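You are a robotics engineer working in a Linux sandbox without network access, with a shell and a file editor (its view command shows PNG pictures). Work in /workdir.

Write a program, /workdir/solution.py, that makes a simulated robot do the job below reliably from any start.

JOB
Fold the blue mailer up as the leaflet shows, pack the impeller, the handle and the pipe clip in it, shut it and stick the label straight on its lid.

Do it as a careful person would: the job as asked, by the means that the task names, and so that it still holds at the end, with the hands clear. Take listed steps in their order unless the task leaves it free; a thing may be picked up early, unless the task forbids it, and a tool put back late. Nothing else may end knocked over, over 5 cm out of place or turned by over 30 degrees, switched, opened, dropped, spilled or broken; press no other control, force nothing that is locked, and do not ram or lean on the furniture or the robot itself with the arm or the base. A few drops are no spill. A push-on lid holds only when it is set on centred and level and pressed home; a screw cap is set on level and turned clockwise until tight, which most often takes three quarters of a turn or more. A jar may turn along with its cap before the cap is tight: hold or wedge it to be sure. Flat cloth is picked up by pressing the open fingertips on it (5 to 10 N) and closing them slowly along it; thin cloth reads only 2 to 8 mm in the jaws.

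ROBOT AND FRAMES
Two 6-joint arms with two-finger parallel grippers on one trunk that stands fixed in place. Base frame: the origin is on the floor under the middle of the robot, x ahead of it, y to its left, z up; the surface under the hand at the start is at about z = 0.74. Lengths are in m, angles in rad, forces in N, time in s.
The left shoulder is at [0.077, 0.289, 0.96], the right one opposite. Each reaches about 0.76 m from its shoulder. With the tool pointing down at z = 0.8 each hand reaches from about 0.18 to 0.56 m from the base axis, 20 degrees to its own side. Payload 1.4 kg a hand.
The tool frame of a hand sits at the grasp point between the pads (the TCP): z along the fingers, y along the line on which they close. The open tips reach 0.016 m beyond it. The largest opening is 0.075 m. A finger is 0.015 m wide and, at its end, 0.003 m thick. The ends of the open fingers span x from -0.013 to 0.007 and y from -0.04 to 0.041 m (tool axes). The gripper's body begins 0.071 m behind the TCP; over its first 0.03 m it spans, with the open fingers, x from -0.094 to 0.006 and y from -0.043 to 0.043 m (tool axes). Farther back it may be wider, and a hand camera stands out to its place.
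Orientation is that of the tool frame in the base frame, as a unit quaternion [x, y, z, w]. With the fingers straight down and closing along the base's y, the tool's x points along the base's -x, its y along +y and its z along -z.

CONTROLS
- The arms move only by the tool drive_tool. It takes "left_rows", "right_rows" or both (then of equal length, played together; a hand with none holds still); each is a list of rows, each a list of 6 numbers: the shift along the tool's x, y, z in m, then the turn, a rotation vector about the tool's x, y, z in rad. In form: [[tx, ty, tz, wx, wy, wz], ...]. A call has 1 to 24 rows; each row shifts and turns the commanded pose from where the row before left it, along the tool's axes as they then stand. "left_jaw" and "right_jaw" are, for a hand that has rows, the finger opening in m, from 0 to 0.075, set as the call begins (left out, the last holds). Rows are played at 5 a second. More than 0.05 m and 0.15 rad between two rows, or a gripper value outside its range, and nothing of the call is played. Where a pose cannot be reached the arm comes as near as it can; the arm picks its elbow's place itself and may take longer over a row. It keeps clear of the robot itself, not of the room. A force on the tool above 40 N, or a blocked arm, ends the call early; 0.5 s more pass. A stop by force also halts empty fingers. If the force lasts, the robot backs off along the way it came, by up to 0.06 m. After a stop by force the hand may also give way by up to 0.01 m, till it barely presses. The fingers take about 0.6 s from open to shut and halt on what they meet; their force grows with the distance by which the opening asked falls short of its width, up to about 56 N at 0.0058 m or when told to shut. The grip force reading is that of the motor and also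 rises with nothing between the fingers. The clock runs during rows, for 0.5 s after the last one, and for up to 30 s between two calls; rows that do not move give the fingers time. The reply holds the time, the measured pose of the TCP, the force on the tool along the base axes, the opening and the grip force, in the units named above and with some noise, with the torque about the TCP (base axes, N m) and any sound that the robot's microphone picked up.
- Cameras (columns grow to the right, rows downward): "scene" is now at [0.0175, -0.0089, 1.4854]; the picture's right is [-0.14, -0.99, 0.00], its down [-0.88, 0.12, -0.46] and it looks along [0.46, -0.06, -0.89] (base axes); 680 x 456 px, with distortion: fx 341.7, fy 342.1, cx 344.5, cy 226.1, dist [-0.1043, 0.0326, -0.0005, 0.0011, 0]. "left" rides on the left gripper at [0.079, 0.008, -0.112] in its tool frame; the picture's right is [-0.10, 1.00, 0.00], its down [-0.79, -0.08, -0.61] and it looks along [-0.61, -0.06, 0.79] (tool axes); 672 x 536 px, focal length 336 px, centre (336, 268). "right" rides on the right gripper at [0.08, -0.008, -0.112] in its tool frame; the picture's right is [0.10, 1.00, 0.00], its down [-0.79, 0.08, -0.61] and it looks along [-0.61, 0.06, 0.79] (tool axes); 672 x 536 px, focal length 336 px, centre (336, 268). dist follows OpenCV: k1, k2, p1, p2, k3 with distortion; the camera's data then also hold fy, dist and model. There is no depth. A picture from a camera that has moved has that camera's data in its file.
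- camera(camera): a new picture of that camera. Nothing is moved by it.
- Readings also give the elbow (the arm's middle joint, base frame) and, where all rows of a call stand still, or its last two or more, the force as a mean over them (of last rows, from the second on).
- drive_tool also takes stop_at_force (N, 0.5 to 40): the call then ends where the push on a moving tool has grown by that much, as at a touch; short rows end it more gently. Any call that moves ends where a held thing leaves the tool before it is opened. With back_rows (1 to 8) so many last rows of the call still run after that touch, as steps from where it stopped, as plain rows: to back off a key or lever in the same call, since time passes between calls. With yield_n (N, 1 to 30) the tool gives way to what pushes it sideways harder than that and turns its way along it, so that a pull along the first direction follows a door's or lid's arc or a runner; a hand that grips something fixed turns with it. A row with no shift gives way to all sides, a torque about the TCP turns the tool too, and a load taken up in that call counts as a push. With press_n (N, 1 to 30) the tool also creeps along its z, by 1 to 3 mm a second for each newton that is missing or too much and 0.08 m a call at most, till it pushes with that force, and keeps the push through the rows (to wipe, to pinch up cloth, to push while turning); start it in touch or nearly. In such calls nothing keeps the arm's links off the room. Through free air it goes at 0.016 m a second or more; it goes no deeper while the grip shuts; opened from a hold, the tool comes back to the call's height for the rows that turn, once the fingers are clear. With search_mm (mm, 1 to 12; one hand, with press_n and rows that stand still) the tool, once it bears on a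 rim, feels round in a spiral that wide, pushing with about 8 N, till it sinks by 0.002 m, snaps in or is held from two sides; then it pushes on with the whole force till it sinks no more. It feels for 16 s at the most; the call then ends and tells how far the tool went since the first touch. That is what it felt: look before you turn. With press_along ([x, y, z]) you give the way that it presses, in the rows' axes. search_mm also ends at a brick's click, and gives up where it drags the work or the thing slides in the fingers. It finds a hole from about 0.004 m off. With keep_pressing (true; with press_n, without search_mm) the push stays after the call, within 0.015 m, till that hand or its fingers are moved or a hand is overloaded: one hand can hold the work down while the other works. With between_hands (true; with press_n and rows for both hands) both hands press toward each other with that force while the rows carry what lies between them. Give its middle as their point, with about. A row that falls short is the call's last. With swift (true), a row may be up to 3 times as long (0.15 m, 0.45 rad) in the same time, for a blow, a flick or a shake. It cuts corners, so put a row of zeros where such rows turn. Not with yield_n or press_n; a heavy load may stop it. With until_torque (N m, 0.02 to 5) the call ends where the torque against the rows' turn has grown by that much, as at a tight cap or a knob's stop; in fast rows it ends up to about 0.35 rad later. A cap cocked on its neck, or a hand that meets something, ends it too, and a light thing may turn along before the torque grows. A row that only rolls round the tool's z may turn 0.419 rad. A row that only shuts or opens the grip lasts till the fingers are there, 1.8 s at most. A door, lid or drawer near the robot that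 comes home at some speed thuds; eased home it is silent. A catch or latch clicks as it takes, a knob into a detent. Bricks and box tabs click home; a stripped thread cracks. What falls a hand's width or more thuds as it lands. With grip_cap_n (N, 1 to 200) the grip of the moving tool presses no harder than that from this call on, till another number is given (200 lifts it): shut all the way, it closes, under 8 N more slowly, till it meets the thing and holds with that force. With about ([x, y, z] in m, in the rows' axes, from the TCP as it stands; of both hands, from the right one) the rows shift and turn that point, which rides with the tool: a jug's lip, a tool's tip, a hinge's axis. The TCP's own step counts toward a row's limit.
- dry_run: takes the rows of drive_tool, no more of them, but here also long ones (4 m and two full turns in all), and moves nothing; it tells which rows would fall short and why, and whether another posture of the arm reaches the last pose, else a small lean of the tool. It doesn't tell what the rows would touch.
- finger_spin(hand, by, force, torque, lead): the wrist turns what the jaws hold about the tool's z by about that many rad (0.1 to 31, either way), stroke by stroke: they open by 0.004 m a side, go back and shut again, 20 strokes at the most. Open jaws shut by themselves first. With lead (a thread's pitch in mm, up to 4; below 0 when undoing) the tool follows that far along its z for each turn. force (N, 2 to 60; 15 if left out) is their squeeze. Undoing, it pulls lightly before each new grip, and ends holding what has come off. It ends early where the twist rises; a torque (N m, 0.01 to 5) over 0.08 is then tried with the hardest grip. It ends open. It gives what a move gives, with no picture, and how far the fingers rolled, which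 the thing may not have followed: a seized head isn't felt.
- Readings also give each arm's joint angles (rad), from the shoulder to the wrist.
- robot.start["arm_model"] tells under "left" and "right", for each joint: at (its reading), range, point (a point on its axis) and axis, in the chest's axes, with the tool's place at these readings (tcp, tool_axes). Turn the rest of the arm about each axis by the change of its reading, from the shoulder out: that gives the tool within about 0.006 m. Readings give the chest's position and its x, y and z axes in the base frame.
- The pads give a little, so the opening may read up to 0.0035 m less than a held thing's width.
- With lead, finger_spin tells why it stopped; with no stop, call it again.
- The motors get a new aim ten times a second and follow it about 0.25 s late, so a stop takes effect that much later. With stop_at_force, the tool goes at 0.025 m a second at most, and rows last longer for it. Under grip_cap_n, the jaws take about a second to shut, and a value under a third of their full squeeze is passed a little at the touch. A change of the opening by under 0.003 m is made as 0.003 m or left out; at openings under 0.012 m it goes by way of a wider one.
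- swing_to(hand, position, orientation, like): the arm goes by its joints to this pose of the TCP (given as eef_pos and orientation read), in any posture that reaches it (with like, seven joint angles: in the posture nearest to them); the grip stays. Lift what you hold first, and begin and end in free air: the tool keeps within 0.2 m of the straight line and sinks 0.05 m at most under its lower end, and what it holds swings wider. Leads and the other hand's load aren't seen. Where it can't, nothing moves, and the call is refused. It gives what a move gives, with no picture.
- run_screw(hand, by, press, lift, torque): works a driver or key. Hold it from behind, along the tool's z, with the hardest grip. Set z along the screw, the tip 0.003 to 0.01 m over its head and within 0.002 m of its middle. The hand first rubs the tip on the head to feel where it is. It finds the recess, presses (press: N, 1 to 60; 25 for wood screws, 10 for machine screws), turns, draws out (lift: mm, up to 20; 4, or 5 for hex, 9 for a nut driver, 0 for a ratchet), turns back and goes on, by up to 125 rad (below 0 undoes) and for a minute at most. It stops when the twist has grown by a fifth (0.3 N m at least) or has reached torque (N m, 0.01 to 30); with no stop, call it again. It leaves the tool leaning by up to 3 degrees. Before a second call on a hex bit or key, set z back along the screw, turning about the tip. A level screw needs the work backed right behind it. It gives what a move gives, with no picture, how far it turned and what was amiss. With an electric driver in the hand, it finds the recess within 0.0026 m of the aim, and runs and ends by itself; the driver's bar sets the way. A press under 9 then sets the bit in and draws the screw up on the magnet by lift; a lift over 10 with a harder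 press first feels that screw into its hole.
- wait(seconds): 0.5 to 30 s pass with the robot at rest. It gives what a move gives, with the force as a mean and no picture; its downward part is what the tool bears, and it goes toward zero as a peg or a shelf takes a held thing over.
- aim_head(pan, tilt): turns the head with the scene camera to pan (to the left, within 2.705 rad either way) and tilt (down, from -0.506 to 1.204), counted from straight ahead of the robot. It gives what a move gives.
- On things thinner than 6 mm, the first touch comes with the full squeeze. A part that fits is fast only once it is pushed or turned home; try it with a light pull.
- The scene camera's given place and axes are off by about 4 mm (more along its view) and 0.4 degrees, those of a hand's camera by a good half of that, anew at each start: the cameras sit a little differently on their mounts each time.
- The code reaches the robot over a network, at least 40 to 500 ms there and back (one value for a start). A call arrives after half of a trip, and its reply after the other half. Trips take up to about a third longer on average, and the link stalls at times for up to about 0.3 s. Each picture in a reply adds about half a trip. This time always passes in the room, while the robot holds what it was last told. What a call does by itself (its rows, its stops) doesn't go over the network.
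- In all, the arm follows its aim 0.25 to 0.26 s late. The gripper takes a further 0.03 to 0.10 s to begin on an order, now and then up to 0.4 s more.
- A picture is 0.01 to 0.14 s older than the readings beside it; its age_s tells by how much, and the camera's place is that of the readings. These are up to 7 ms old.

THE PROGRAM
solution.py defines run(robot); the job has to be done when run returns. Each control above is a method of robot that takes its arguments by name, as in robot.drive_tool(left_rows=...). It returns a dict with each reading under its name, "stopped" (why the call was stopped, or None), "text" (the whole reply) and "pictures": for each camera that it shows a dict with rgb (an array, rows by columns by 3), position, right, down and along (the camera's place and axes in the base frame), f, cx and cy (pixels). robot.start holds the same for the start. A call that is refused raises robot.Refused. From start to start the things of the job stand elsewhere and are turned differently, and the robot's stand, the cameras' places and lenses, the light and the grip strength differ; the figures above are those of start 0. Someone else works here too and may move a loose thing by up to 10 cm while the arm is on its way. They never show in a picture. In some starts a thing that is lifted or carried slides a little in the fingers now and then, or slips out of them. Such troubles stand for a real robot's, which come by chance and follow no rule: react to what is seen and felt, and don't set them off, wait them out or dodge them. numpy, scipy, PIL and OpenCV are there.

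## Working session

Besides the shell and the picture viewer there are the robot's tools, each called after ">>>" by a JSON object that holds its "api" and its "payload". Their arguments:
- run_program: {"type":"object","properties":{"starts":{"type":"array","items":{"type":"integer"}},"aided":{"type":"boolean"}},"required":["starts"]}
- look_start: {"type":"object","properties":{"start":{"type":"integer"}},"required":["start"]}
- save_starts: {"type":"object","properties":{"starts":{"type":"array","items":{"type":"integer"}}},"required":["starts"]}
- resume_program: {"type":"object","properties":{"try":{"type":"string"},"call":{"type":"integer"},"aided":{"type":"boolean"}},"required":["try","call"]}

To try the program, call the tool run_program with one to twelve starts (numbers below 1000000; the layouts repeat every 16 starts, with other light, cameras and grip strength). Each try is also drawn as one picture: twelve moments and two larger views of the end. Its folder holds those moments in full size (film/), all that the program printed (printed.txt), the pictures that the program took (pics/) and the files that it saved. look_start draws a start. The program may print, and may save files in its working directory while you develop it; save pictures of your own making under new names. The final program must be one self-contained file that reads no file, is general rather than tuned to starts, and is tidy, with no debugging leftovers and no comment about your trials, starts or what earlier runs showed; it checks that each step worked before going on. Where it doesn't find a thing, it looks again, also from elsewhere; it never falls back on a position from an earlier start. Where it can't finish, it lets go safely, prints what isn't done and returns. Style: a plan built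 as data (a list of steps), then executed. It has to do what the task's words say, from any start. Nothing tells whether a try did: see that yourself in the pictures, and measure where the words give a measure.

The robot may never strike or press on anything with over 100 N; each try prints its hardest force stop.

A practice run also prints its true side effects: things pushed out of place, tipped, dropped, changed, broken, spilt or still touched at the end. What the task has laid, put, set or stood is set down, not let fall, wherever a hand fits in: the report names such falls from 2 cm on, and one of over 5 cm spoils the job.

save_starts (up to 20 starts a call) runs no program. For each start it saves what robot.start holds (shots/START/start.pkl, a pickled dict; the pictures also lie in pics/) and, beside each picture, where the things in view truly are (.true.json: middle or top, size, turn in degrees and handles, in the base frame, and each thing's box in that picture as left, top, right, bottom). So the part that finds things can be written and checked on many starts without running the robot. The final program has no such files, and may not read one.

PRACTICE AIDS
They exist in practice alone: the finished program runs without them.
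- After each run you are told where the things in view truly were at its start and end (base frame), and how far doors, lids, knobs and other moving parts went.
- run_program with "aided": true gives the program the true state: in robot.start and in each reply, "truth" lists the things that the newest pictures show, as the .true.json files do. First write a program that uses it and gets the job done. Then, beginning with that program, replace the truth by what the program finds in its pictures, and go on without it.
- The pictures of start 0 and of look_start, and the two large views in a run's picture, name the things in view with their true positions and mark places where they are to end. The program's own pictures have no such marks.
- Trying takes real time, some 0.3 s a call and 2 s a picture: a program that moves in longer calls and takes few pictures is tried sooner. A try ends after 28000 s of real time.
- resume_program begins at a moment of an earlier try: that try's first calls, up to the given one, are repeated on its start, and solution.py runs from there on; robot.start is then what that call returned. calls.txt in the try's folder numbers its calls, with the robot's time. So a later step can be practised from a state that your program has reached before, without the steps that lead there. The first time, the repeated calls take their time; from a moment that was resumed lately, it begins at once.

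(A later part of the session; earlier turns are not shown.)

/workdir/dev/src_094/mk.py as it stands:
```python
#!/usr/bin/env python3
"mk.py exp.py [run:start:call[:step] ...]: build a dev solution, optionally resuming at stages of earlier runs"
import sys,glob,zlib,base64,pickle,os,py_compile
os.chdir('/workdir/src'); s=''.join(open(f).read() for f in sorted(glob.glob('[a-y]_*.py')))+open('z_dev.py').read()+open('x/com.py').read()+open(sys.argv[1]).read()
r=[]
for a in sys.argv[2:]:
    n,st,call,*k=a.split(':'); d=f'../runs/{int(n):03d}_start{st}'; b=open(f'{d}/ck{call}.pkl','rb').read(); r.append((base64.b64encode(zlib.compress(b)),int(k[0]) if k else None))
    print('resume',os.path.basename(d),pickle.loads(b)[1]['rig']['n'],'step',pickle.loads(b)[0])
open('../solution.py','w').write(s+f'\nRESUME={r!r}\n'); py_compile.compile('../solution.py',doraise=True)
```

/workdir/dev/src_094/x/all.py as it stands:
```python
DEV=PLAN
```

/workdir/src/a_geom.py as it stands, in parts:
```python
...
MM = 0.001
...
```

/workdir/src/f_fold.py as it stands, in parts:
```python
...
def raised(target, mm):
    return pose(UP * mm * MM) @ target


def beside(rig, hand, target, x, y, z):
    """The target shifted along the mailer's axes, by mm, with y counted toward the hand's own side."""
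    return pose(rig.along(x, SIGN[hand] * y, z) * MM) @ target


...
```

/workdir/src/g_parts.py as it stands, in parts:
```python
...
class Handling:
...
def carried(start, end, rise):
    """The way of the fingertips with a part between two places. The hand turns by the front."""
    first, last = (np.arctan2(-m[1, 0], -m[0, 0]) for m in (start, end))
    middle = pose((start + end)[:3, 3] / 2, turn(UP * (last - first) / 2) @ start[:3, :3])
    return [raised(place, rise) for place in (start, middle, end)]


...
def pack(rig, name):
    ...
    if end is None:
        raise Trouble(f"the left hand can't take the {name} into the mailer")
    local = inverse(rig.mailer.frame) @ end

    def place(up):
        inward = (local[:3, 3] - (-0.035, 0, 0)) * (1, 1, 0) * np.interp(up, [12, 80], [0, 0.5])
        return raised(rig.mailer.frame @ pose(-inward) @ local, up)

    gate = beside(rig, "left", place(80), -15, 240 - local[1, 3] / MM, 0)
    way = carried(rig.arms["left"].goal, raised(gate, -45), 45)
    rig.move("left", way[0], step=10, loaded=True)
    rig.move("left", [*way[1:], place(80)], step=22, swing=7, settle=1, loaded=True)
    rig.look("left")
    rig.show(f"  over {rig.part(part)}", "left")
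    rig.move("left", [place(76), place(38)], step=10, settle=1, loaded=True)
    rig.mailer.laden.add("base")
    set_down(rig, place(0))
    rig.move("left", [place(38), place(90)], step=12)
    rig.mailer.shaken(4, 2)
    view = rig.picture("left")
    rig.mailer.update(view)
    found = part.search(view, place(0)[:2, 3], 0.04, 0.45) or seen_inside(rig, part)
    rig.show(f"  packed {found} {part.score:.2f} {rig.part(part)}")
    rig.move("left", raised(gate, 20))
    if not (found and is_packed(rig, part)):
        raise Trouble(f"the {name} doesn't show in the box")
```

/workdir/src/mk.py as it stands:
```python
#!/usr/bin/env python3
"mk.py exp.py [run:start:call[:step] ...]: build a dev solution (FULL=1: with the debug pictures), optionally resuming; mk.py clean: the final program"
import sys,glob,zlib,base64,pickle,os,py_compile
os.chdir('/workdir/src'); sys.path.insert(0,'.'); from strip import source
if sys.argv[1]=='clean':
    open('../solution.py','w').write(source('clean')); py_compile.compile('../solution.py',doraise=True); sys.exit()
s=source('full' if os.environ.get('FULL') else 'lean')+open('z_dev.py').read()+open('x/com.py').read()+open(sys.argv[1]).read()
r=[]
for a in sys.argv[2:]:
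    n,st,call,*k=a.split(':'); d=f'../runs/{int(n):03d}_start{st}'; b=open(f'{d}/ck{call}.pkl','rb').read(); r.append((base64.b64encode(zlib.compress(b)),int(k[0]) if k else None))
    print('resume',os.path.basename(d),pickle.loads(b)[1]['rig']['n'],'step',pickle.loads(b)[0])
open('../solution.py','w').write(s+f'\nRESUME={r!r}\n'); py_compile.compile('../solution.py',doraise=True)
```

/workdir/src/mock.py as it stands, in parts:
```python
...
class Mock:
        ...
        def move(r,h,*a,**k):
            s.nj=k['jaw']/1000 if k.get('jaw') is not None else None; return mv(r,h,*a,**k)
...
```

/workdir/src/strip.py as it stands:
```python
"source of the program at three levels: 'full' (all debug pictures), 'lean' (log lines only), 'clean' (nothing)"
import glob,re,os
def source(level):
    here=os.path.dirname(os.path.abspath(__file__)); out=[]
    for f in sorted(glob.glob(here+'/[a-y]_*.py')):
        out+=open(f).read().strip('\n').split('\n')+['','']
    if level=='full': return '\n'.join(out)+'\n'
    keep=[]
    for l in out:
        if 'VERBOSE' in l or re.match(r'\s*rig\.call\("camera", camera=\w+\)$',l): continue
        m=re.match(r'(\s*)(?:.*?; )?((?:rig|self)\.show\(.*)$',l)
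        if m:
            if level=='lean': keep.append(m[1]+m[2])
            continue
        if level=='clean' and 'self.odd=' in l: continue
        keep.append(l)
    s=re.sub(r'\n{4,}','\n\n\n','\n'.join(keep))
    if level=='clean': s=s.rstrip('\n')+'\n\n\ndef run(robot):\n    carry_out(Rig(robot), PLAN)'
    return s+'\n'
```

```bash
cd /workdir/src; cat d_track.py
```

```text
# ---------------------------------------------------------------- seeing

class View:
    """A picture with its lens, its colours evened out, and the camera's pose."""

    def __init__(self, name, picture):
        self.name = name
        self.focus = np.array([picture["f"], picture.get("fy", picture["f"])])
        self.centre = np.array([picture["cx"], picture["cy"]])
        self.dist = np.array(picture.get("dist", np.zeros(5)))
        axes = np.c_[picture["right"], picture["down"], picture["along"]]
        self.told = pose(picture["position"], Rotation.from_matrix(axes).as_matrix())
        self.pose = self.told
        rgb = cv2.GaussianBlur(np.asarray(picture["rgb"]).astype(np.float32), (0, 0), 0.6)
        spread = (rgb.max(2) - rgb.min(2)) / (rgb.max(2) + 1)
        grey = rgb[(spread < 0.3) & (rgb.mean(2) > 70)]
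        white = np.median(grey / grey.mean(1)[:, None], 0) if len(grey) > 2000 else np.ones(3)
        self.rgb = rgb / white.astype(np.float32)
        self.blue = self.rgb[..., 2] - self.rgb[..., 0]
        self.tint = self.blue / (self.rgb[..., 2] + self.rgb[..., 0] + 20)
        self.hidden = np.zeros(self.blue.shape, np.uint8)

    @property
    def eye(self):
        return self.pose[:3, 3]

    def depth(self, points):
        return (points - self.eye) @ self.pose[:3, 2]

    def project(self, points):
        local = (points - self.eye) @ self.pose[:3, :3]
        x, y = (local[:, :2] / np.maximum(local[:, 2:], 0.005)).T
        k1, k2, p1, p2, k3 = self.dist
        r = np.minimum(x * x + y * y, 2.0)
        gain = 1 + k1 * r + k2 * r * r + k3 * r ** 3
        flat = np.c_[x * gain + 2 * p1 * x * y + p2 * (r + 2 * x * x),
                     y * gain + p1 * (r + 2 * y * y) + 2 * p2 * x * y]
        return flat * self.focus + self.centre

    def hide(self, hulls):
        """Mark what the robot's own parts cover."""
        self.hidden[:] = 0
        for corners in hulls:
            corners = corners[self.depth(corners) > 0.015]
            if len(corners) > 2:
                outline = cv2.convexHull(np.clip(self.project(corners), -9000, 9000).astype(np.int32))
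                cv2.fillConvexPoly(self.hidden, outline, 1)
        self.hidden = cv2.dilate(self.hidden, np.ones((7, 7), np.uint8))

    def weigh(self):
        """A coarse map: 1 where the picture is blue, -1 where it isn't, 0 where it can't tell."""
        self.shrink = 4 if self.name in HANDS else 2
        evidence = np.clip((self.tint - 0.17) / 0.08, -1, 1) * (1 - self.hidden)
        evidence[(evidence < 0) & (self.rgb.max(2) < 45)] = 0
        self.evidence = cv2.resize(evidence, None, fx=1 / self.shrink, fy=1 / self.shrink, interpolation=cv2.INTER_AREA)

    def paint(self, mask, corners):
        """Add a convex polygon to a mask of the coarse map's size."""
        depth = self.depth(corners) - 0.02
        if depth.min() < 0:
            after, beyond = np.roll(corners, -1, 0), np.roll(depth, -1)
            cuts = corners + (after - corners) * (depth / (depth - beyond + 1e-12))[:, None]
            corners = np.stack([corners, cuts], 1)[np.c_[depth >= 0, depth * beyond < 0]]
        if len(corners) > 2:
            pixels = (self.project(corners) + 0.5) / self.shrink - 0.5
            cv2.fillConvexPoly(mask, np.round(pixels * 8).astype(np.int32), 1, shift=3)

    def sample(self, image, pixels, outside=0.0, order=1):
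        return map_coordinates(image, [pixels[..., 1], pixels[..., 0]], order=order, cval=outside)

    def covered(self, pixels):
        return self.sample(self.hidden, pixels, 1, 0) > 0

    def blue_ends(self, pixels, normals, radius):
        """How far along each normal the blue ends, the nearest such place within radius, or nan."""
        steps = np.arange(-np.ceil(radius.max()) - 3, np.ceil(radius.max()) + 3.1, 0.5)
        line = pixels[:, None] + normals[:, None] * steps[None, :, None]
        blue, tint, covered = self.sample(self.blue, line), self.sample(self.tint, line), self.covered(line)
        n = len(steps)

        def at(values, k):
            return values[:, 6 + k:n - 6 + k]

        inside = (at(blue, -3) + at(blue, -5)) / 2
        good = (at(tint, -4) > 0.22) & (at(tint, -6) > 0.22) & ~at(covered, -4) & ~at(covered, 4)
        good &= np.minimum(at(tint, 2), at(tint, 4)) < 0.55 * at(tint, -5)
        good &= np.minimum(at(blue, 2), at(blue, 4)) < 0.5 * inside
        slope = [at(blue, k - 1) - at(blue, k + 1) for k in (-1, 0, 1)]
        good &= (slope[1] >= slope[0]) & (slope[1] > slope[2]) & (slope[1] > 0.17 * inside)
        found = steps[6:-6] + 0.25 * (slope[0] - slope[2]) / np.minimum(slope[0] - 2 * slope[1] + slope[2], -1e-3)
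        found = np.where(good & (np.abs(steps[6:-6]) <= radius[:, None]), found, np.inf)
        best = found[np.arange(len(found)), np.abs(found).argmin(1)]
        return np.where(np.isfinite(best), best, np.nan)


PLACE = np.arange(3)
ANGLE = {name: 3 + k for k, name in enumerate(CREASES)}
OFFSET = {hand: 3 + len(CREASES) + 6 * k + np.arange(6) for k, hand in enumerate(HANDS)}
MOUNT = {name: 15 + len(CREASES) + 6 * k + np.arange(6) for k, name in enumerate(HANDS + ("scene",))}
PLAY = np.array([6, 5, 7, 6, 4, 4]) * 1e-3


class Tracker:
    """A Kalman filter over the mailer's place and creases and the errors of arms and cameras.

    It fits the outlines of the panels to the edges of the blue in a picture."""

    def __init__(self, arms):
        self.arms = arms
        sigma = np.full(MOUNT["scene"][-1] + 1, 0.3 * DEG)
        for hand in HANDS:
            sigma[OFFSET[hand]] = 0.02, 0.025, 0.025, 0.025, 0.035, 0.04
            sigma[MOUNT[hand]] = [0.002] * 3 + [0.25 * DEG] * 3
        sigma[MOUNT["scene"]] = [0.003, 0.003, 0.005] + [0.35 * DEG] * 3
        self.x, self.cov = np.zeros(len(sigma)), np.diag(sigma ** 2)
        self.seen_at = {hand: (arms[hand].q, arms[hand].load) for hand in HANDS}
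        self.holder = self.held_at = None
        self.laden, self.settled = set(), set()

    @property
    def frame(self):
        return pose((*self.x[:2], TABLE), turn((0, 0, self.x[2])))

    @property
    def creases(self):
        return self.x[3:3 + len(CREASES)]

    @property
    def poses(self):
        return panel_poses(self.frame, self.creases)

    def posed(self, name, *degrees):
        """The pose that a panel would have with its crease, and those of its forebears, at these angles."""
        angles, crease = self.creases.copy(), name
        for value in degrees:
            angles[CREASES.index(crease)], crease = value * DEG, PANELS[crease].parent
        return panel_poses(self.frame, angles)[name]

    def distance(self, points, frame=None):
        """How far points are from the card, with the mailer as it lies or in another frame."""
        gaps = []
        for name, m in panel_poses(self.frame if frame is None else frame, self.creases).items():
            local = carry(inverse(m), points)
            beside = np.maximum((local @ PANELS[name].normals.T - PANELS[name].reach).max(1), 0)
            gaps.append(np.hypot(beside, local[:, 2]))
        return np.min(gaps, 0) - CARD / 2

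    def angle(self, name):
        return self.x[ANGLE[name]] / DEG

    def doubt(self, name):
        return np.sqrt(self.cov[ANGLE[name], ANGLE[name]]) / DEG

    def loosen(self, index, sigma):
        self.cov[index, index] += np.square(sigma)

    def expect(self, name, degrees, within):
        k = ANGLE[name]
        self.cov[k, :] = self.cov[:, k] = 0
        self.x[k], self.cov[k, k] = degrees * DEG, (within * DEG) ** 2

    def settle(self, name, degrees, within):
        """Note that a crease has its last shape."""
        self.expect(name, degrees, within)
        self.settled.add(name)

    def shaken(self, mm, degrees):
        self.loosen(PLACE, (mm * MM, mm * MM, degrees * DEG))

    def ride(self, hand):
        """From now on the mailer moves with this hand, or with none."""
        self.holder, self.held_at = hand, hand and self.arms[hand].q

    def follow_holder(self):
        if self.holder:
            arm = self.arms[self.holder]
            before, now = (arm.chain(q + arm.offset)[0] for q in (self.held_at, arm.q))
            spin = turn_of(now[:3, :3] @ before[:3, :3].T)[2]
            self.x[:2] = (now[:3, 3] + turn((0, 0, spin)) @ (self.frame - before)[:3, 3])[:2]
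            self.x[2] += spin
            self.held_at = arm.q

    def place_camera(self, view):
        """Put the view where the camera truly is; returns the axes and points of the arm's joints."""
        mount = self.x[MOUNT[view.name]]
        view.pose = view.told @ pose(mount[:3], turn(mount[3:]))
        for hand, arm in self.arms.items():
            arm.offset = self.x[OFFSET[hand]]
        if view.name in HANDS:
            arm = self.arms[view.name]
            true, points, axes = arm.chain(arm.q + arm.offset)
            view.pose = true @ inverse(arm.chain(arm.q)[0]) @ view.pose
            return axes, points

    def prepare(self, view, *hulls):
        if view.name in HANDS:
            arm, (q, load) = self.arms[view.name], self.seen_at[view.name]
            self.loosen(OFFSET[view.name], PLAY * min(1.3, 0.15 + np.linalg.norm(arm.q - q) / 0.5))
            self.loosen(OFFSET[view.name], np.minimum(0.012, 0.25 * np.abs(arm.load - load)))
            self.seen_at[view.name] = arm.q, arm.load
        self.place_camera(view)
        plinth = np.array(list(product((0, PLINTH[0] + 0.008), np.linspace(-0.46, 0.46, 9), PLINTH[1:])))
        hulls = [*hulls] if view.name in HANDS else [*hulls, plinth]
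        for hand, arm in self.arms.items():
            parts, camera = arm.hulls()
            hulls += parts[:3] if hand == view.name else parts + [camera]
        view.hide(hulls)
        view.weigh()

    def outline(self, view, wanted=slice(None)):
        """The rim points that should show as edges: index, place, pixel, normal, pixels per metre."""
        poses = self.poses
        index = np.arange(len(RIM))[wanted]
        m = np.array(list(poses.values()))[RIM_PANEL[index]]
        points = np.einsum("nij,nj->ni", m[:, :3, :3], RIM[index]) + m[:, :3, 3]
        out, face = np.einsum("nij,nj->ni", m[:, :3, :3], RIM_OUT[index]), m[:, :3, 2]
        sight = view.eye - points
        far = np.linalg.norm(sight, axis=1)
        sight /= far[:, None]
        facing = (face * sight).sum(1)
        points = points + face * np.sign(facing)[:, None] * CARD / 2
        across = np.cross(np.cross(out, face), sight)
        across *= (np.sign((across * out).sum(1)) / (np.linalg.norm(across, axis=1) + 1e-9))[:, None]
        pixels = view.project(points)
        along = view.project(points + np.cross(out, face) * MM) - pixels
        normals = along[:, ::-1] * (1, -1) / (np.linalg.norm(along, axis=1)[:, None] + 1e-9)
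        scale = ((view.project(points + across * MM) - pixels) * normals).sum(1) / MM
        normals *= np.sign(scale)[:, None]
        scale = np.abs(scale)
        gap = across * (3 / (scale + 1e-9))[:, None]
        ok = (view.depth(points) > 0.03) & (np.abs(facing) > 0.12) & ~view.covered(pixels)
        ok &= np.abs(first_hit(poses, view.eye, points - gap) - 1) * far < 0.001 + 5 / (scale * np.abs(facing) + 1e-9)
        behind = first_hit(poses, view.eye, points + gap)
        ok &= np.isinf(behind) | (RIM_CUT[index] & ((out * sight).sum(1) * CARD * scale > 1.2) & (behind > 1))
        return index[ok], points[ok], pixels[ok], normals[ok], (across * scale[:, None])[ok]

    def slopes(self, view, index, points, gain):
        """How each edge moves in the picture with each unknown."""
        moment = np.cross(points, gain)

        def turning(axes, pivots):
            return moment @ axes.T + gain @ np.cross(pivots, axes).T

        poses, jac = self.poses, np.zeros((len(index), len(self.x)))
        jac[:, :2] = gain[:, :2]
        jac[:, 2:3] = turning(np.array([[0, 0, 1.0]]), self.frame[:3, 3])
        axes = np.array([poses[n][:3, :3] @ PANELS[n].axis for n in CREASES])
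        pivots = np.array([carry(poses[n], PANELS[n].point) for n in CREASES])
        jac[:, 3:3 + len(CREASES)] = turning(axes, pivots) * RIM_MOVED[index]
        if view.name in HANDS:
            jac[:, OFFSET[view.name]] = -turning(*self.place_camera(view))
        jac[:, MOUNT[view.name]] = -np.c_[gain @ view.pose[:3, :3], turning(view.pose[:3, :3].T, view.eye)]
        return jac

    def fit(self, view, wanted=slice(None), rounds=9):
        """Update from one picture. Returns, for the rim points in view, their index and whether they match."""
        start, prior = self.x.copy(), np.linalg.inv(self.cov)
        information = prior
        for k in range(rounds):
            self.place_camera(view)
            index, points, pixels, normals, gain = self.outline(view, wanted)
            if len(index) < 8:
                return index, np.zeros(len(index), bool)
            jac, scale = self.slopes(view, index, points, gain), np.linalg.norm(gain, axis=1)
            noise = np.hypot(0.5, scale * np.where(RIM_CUT[index], 0.5, 1.2) * MM)
            spread = np.sqrt(((jac @ self.cov) * jac).sum(1)) * 0.6 ** k
            miss = view.blue_ends(pixels, normals, np.clip(3 * spread, 1.5 + 2 * noise, 45))
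            ok = np.isfinite(miss)
            step, loose = np.zeros(len(start)), np.hypot(noise, 0.6 * spread)[ok]
            for _ in range(4):
                weight = 0.25 / noise[ok] ** 2 / (1 + ((miss[ok] - jac[ok] @ step) / loose) ** 2) ** 2
                weight *= (noise[ok] / loose) ** 1
                information = prior + jac[ok].T @ (weight[:, None] * jac[ok])
                step = np.linalg.solve(information, jac[ok].T @ (weight * miss[ok]) + prior @ (start - self.x))
            self.x = self.x + step
        self.cov = np.linalg.inv(information)
        self.place_camera(view)
        return index, np.abs(np.nan_to_num(miss, nan=99)) < 0.7 + 1.5 * noise

    def overlap(self, view, k=None, steps=(0,)):
        """How well the panels cover the blue and nothing else, with unknown k changed by each of the steps."""
        poses, still = self.poses, np.zeros(view.evidence.shape, np.uint8)
        corners = {name: carry(m, PANELS[name].corners) for name, m in poses.items()}
        crease = CREASES[k - 3] if k is not None and k > 2 else None
        moving = [name for name in PANELS if crease is None or hangs_on(name, crease)]
        for name in PANELS.keys() - moving:
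            view.paint(still, corners[name])
        scores = []
        for step in steps:
            if crease:
                panel = PANELS[crease]
                change = pivot(carry(poses[crease], panel.point), poses[crease][:3, :3] @ panel.axis * step)
            else:
                change = pivot(self.frame[:3, 3], (0, 0, step)) if k == 2 else pose(np.eye(3)[k or 0] * step)
            mask = still.copy()
            for name in moving:
                view.paint(mask, carry(change, corners[name]))
            scores.append(cv2.sumElems(view.evidence * mask)[0])
        return np.array(scores)

    def agreement(self, view):
        """The share of blue where the mailer should show bare, or 1 if little of it is in view."""
        masks = np.zeros((2, *view.evidence.shape), np.uint8)
        for name, m in self.poses.items():
            view.paint(masks[int(name in self.laden)], carry(m, PANELS[name].corners))
        seen = view.evidence[masks[0] > masks[1]]
        return (np.maximum(seen, 0).sum() + 100) / (np.abs(seen).sum() + 100)

    def relocate(self, view, xs, ys, yaws):
        """Search the mailer, folded as it is, from a grid of places. Returns how well it fits there."""
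        def score(place):
            self.x[PLACE] = place
            return self.overlap(view)[0]

        def climb(place):
            for size in (1, 0.5, 0.25, 0.12):
                steps = size * np.vstack([np.zeros(3), np.diag([0.03, 0.03, 0.25]), -np.diag([0.03, 0.03, 0.25])])
                for _ in range(6):
                    k = np.argmax([score(place + step) for step in steps])
                    place = place + steps[k]
                    if k == 0:
                        break
            return place

        starts = sorted(product(xs, ys, np.multiply(yaws, DEG)), key=score)[-8:]
        self.x[PLACE] = max((climb(np.array(place)) for place in starts), key=score)
        self.x[2] = (self.x[2] + np.pi) % (2 * np.pi) - np.pi
        self.cov[PLACE, :] = self.cov[:, PLACE] = 0
        self.shaken(8, 3)
        self.update(view)
        return self.agreement(view)

    def search_near(self, view, reach=0.06, swing=15):
        """Search the mailer round the place where it should be, so many metres and degrees either way."""
        x, y, yaw = (self.x[PLACE] + np.outer((-1, 0, 1), (reach, reach, swing * DEG))).T
        return self.relocate(view, x, y, yaw / DEG)

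    def surprise(self, view):
        """The one change of the place or of a crease that explains the blue best: gain, unknown, new value."""
        options = []
        for k in (*PLACE, *(ANGLE[name] for name in CREASES if name not in self.settled)):
            if k < 2:
                steps = np.array([-25, -16, -10, -5, 5, 10, 16, 25]) * MM
            elif k == 2:
                steps = np.array([-9, -5, -2.5, 2.5, 5, 9]) * DEG
            else:
                steps = np.array([-100, -80, -60, -45, -33, -24, -16, -10, -5, 5, 10, 16, 24, 33, 45, 60, 80]) * DEG
                steps = steps[np.abs(self.x[k] + steps - 66 * DEG) < 80 * DEG]
            scores = self.overlap(view, k, np.r_[0, steps])
            gains = scores[1:] - scores[0] - 8 * np.log1p(steps ** 2 / self.cov[k, k]) - 10 * np.abs(steps)
            options.append((gains.max(), k, self.x[k] + steps[gains.argmax()]))
        return max(options)

    def update(self, view):
        """Update from one picture, giving up beliefs that it plainly contradicts. Returns as fit does."""
        start, cov = self.x.copy(), self.cov.copy()
        result = self.fit(view)
        for _ in range(4):
            gain, k, value = self.surprise(view)
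            if gain < 0:
                break
            kept, score = (self.x, self.cov), self.overlap(view)[0] + result[1].sum()
            start[k], cov[k, :], cov[:, k] = value, 0, 0
            cov[k, k] = (4 * MM if k < 2 else 2 * DEG if k == 2 else 5 * DEG) ** 2
            self.x, self.cov = start.copy(), cov.copy()
            other = self.fit(view)
            if self.overlap(view)[0] + other[1].sum() < score + 20:
                self.x, self.cov = kept
                self.place_camera(view)
                break
            result = other
        return result

    def find(self, view, name, low, high):
        """Search a crease's angle between two bounds; returns how many points of its outline show."""
        moved = RIM_MOVED[:, CREASES.index(name)]
        before, scores = self.angle(name), {}
        self.fit(view, ~moved, 6)
        for degrees in np.arange(low, high + 1, 1.5):
            self.x[ANGLE[name]] = degrees * DEG
            index, _, pixels, normals, gain = self.outline(view, moved)
            if len(index):
                radius = 1.5 + 2.5 * MM * np.linalg.norm(gain, axis=1)
                near = np.nan_to_num(1 - (view.blue_ends(pixels, normals, radius) / radius) ** 2)
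                scores[degrees] = (near - 0.25).sum()
        if not scores or max(scores.values()) < 3:
            self.expect(name, before, (high - low) / 4)
            return 0
        self.expect(name, max(scores, key=scores.get), 3)
        index, match = self.fit(view)
        return int(match[moved[index]].sum())
```

```bash
cd /workdir/src; python3 - <<'EOF'
import sys; sys.path.insert(0,'/tmp'); from ed import sub
sub('strip.py', r'((?:rig|self)\.show', r'((?:self\.rig|rig|self)\.show')
sub('g_parts.py', '''    gate = beside(rig, "left", place(80), -15, 240 - local[1, 3] / MM, 0)
    way = carried(rig.arms["left"].goal, raised(gate, -45), 45)
    rig.move("left", way[0], step=10, loaded=True)
    rig.move("left", [*way[1:], place(80)], step=22, swing=7, settle=1, loaded=True)
''', '''    def gate(out):
        return beside(rig, "left", place(80), -15, out - local[1, 3] / MM, 0)

    way = carried(rig.arms["left"].goal, raised(gate(200), -80), 32)
    rig.move("left", way[0], step=10, loaded=True)
    rig.move("left", [*way[1:], gate(150), place(80)], step=22, swing=7, settle=1, loaded=True)
''')
sub('g_parts.py','raised(gate, 20))','raised(gate(240), 20))')
EOF
./mk.py x/all.py; (time ALL=1 python3 mock.py 0) 2>&1 | grep -v "^$" | grep "pack\|EXC\|real" | cut -c1-400
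```

```text
== 35 pack impeller @364 l:cross -20@377-377(-14,-30,8)
== 37 pack pipe clip @399 l:cross -20@411-412(-13,36,6)
real	0m52.640s
```

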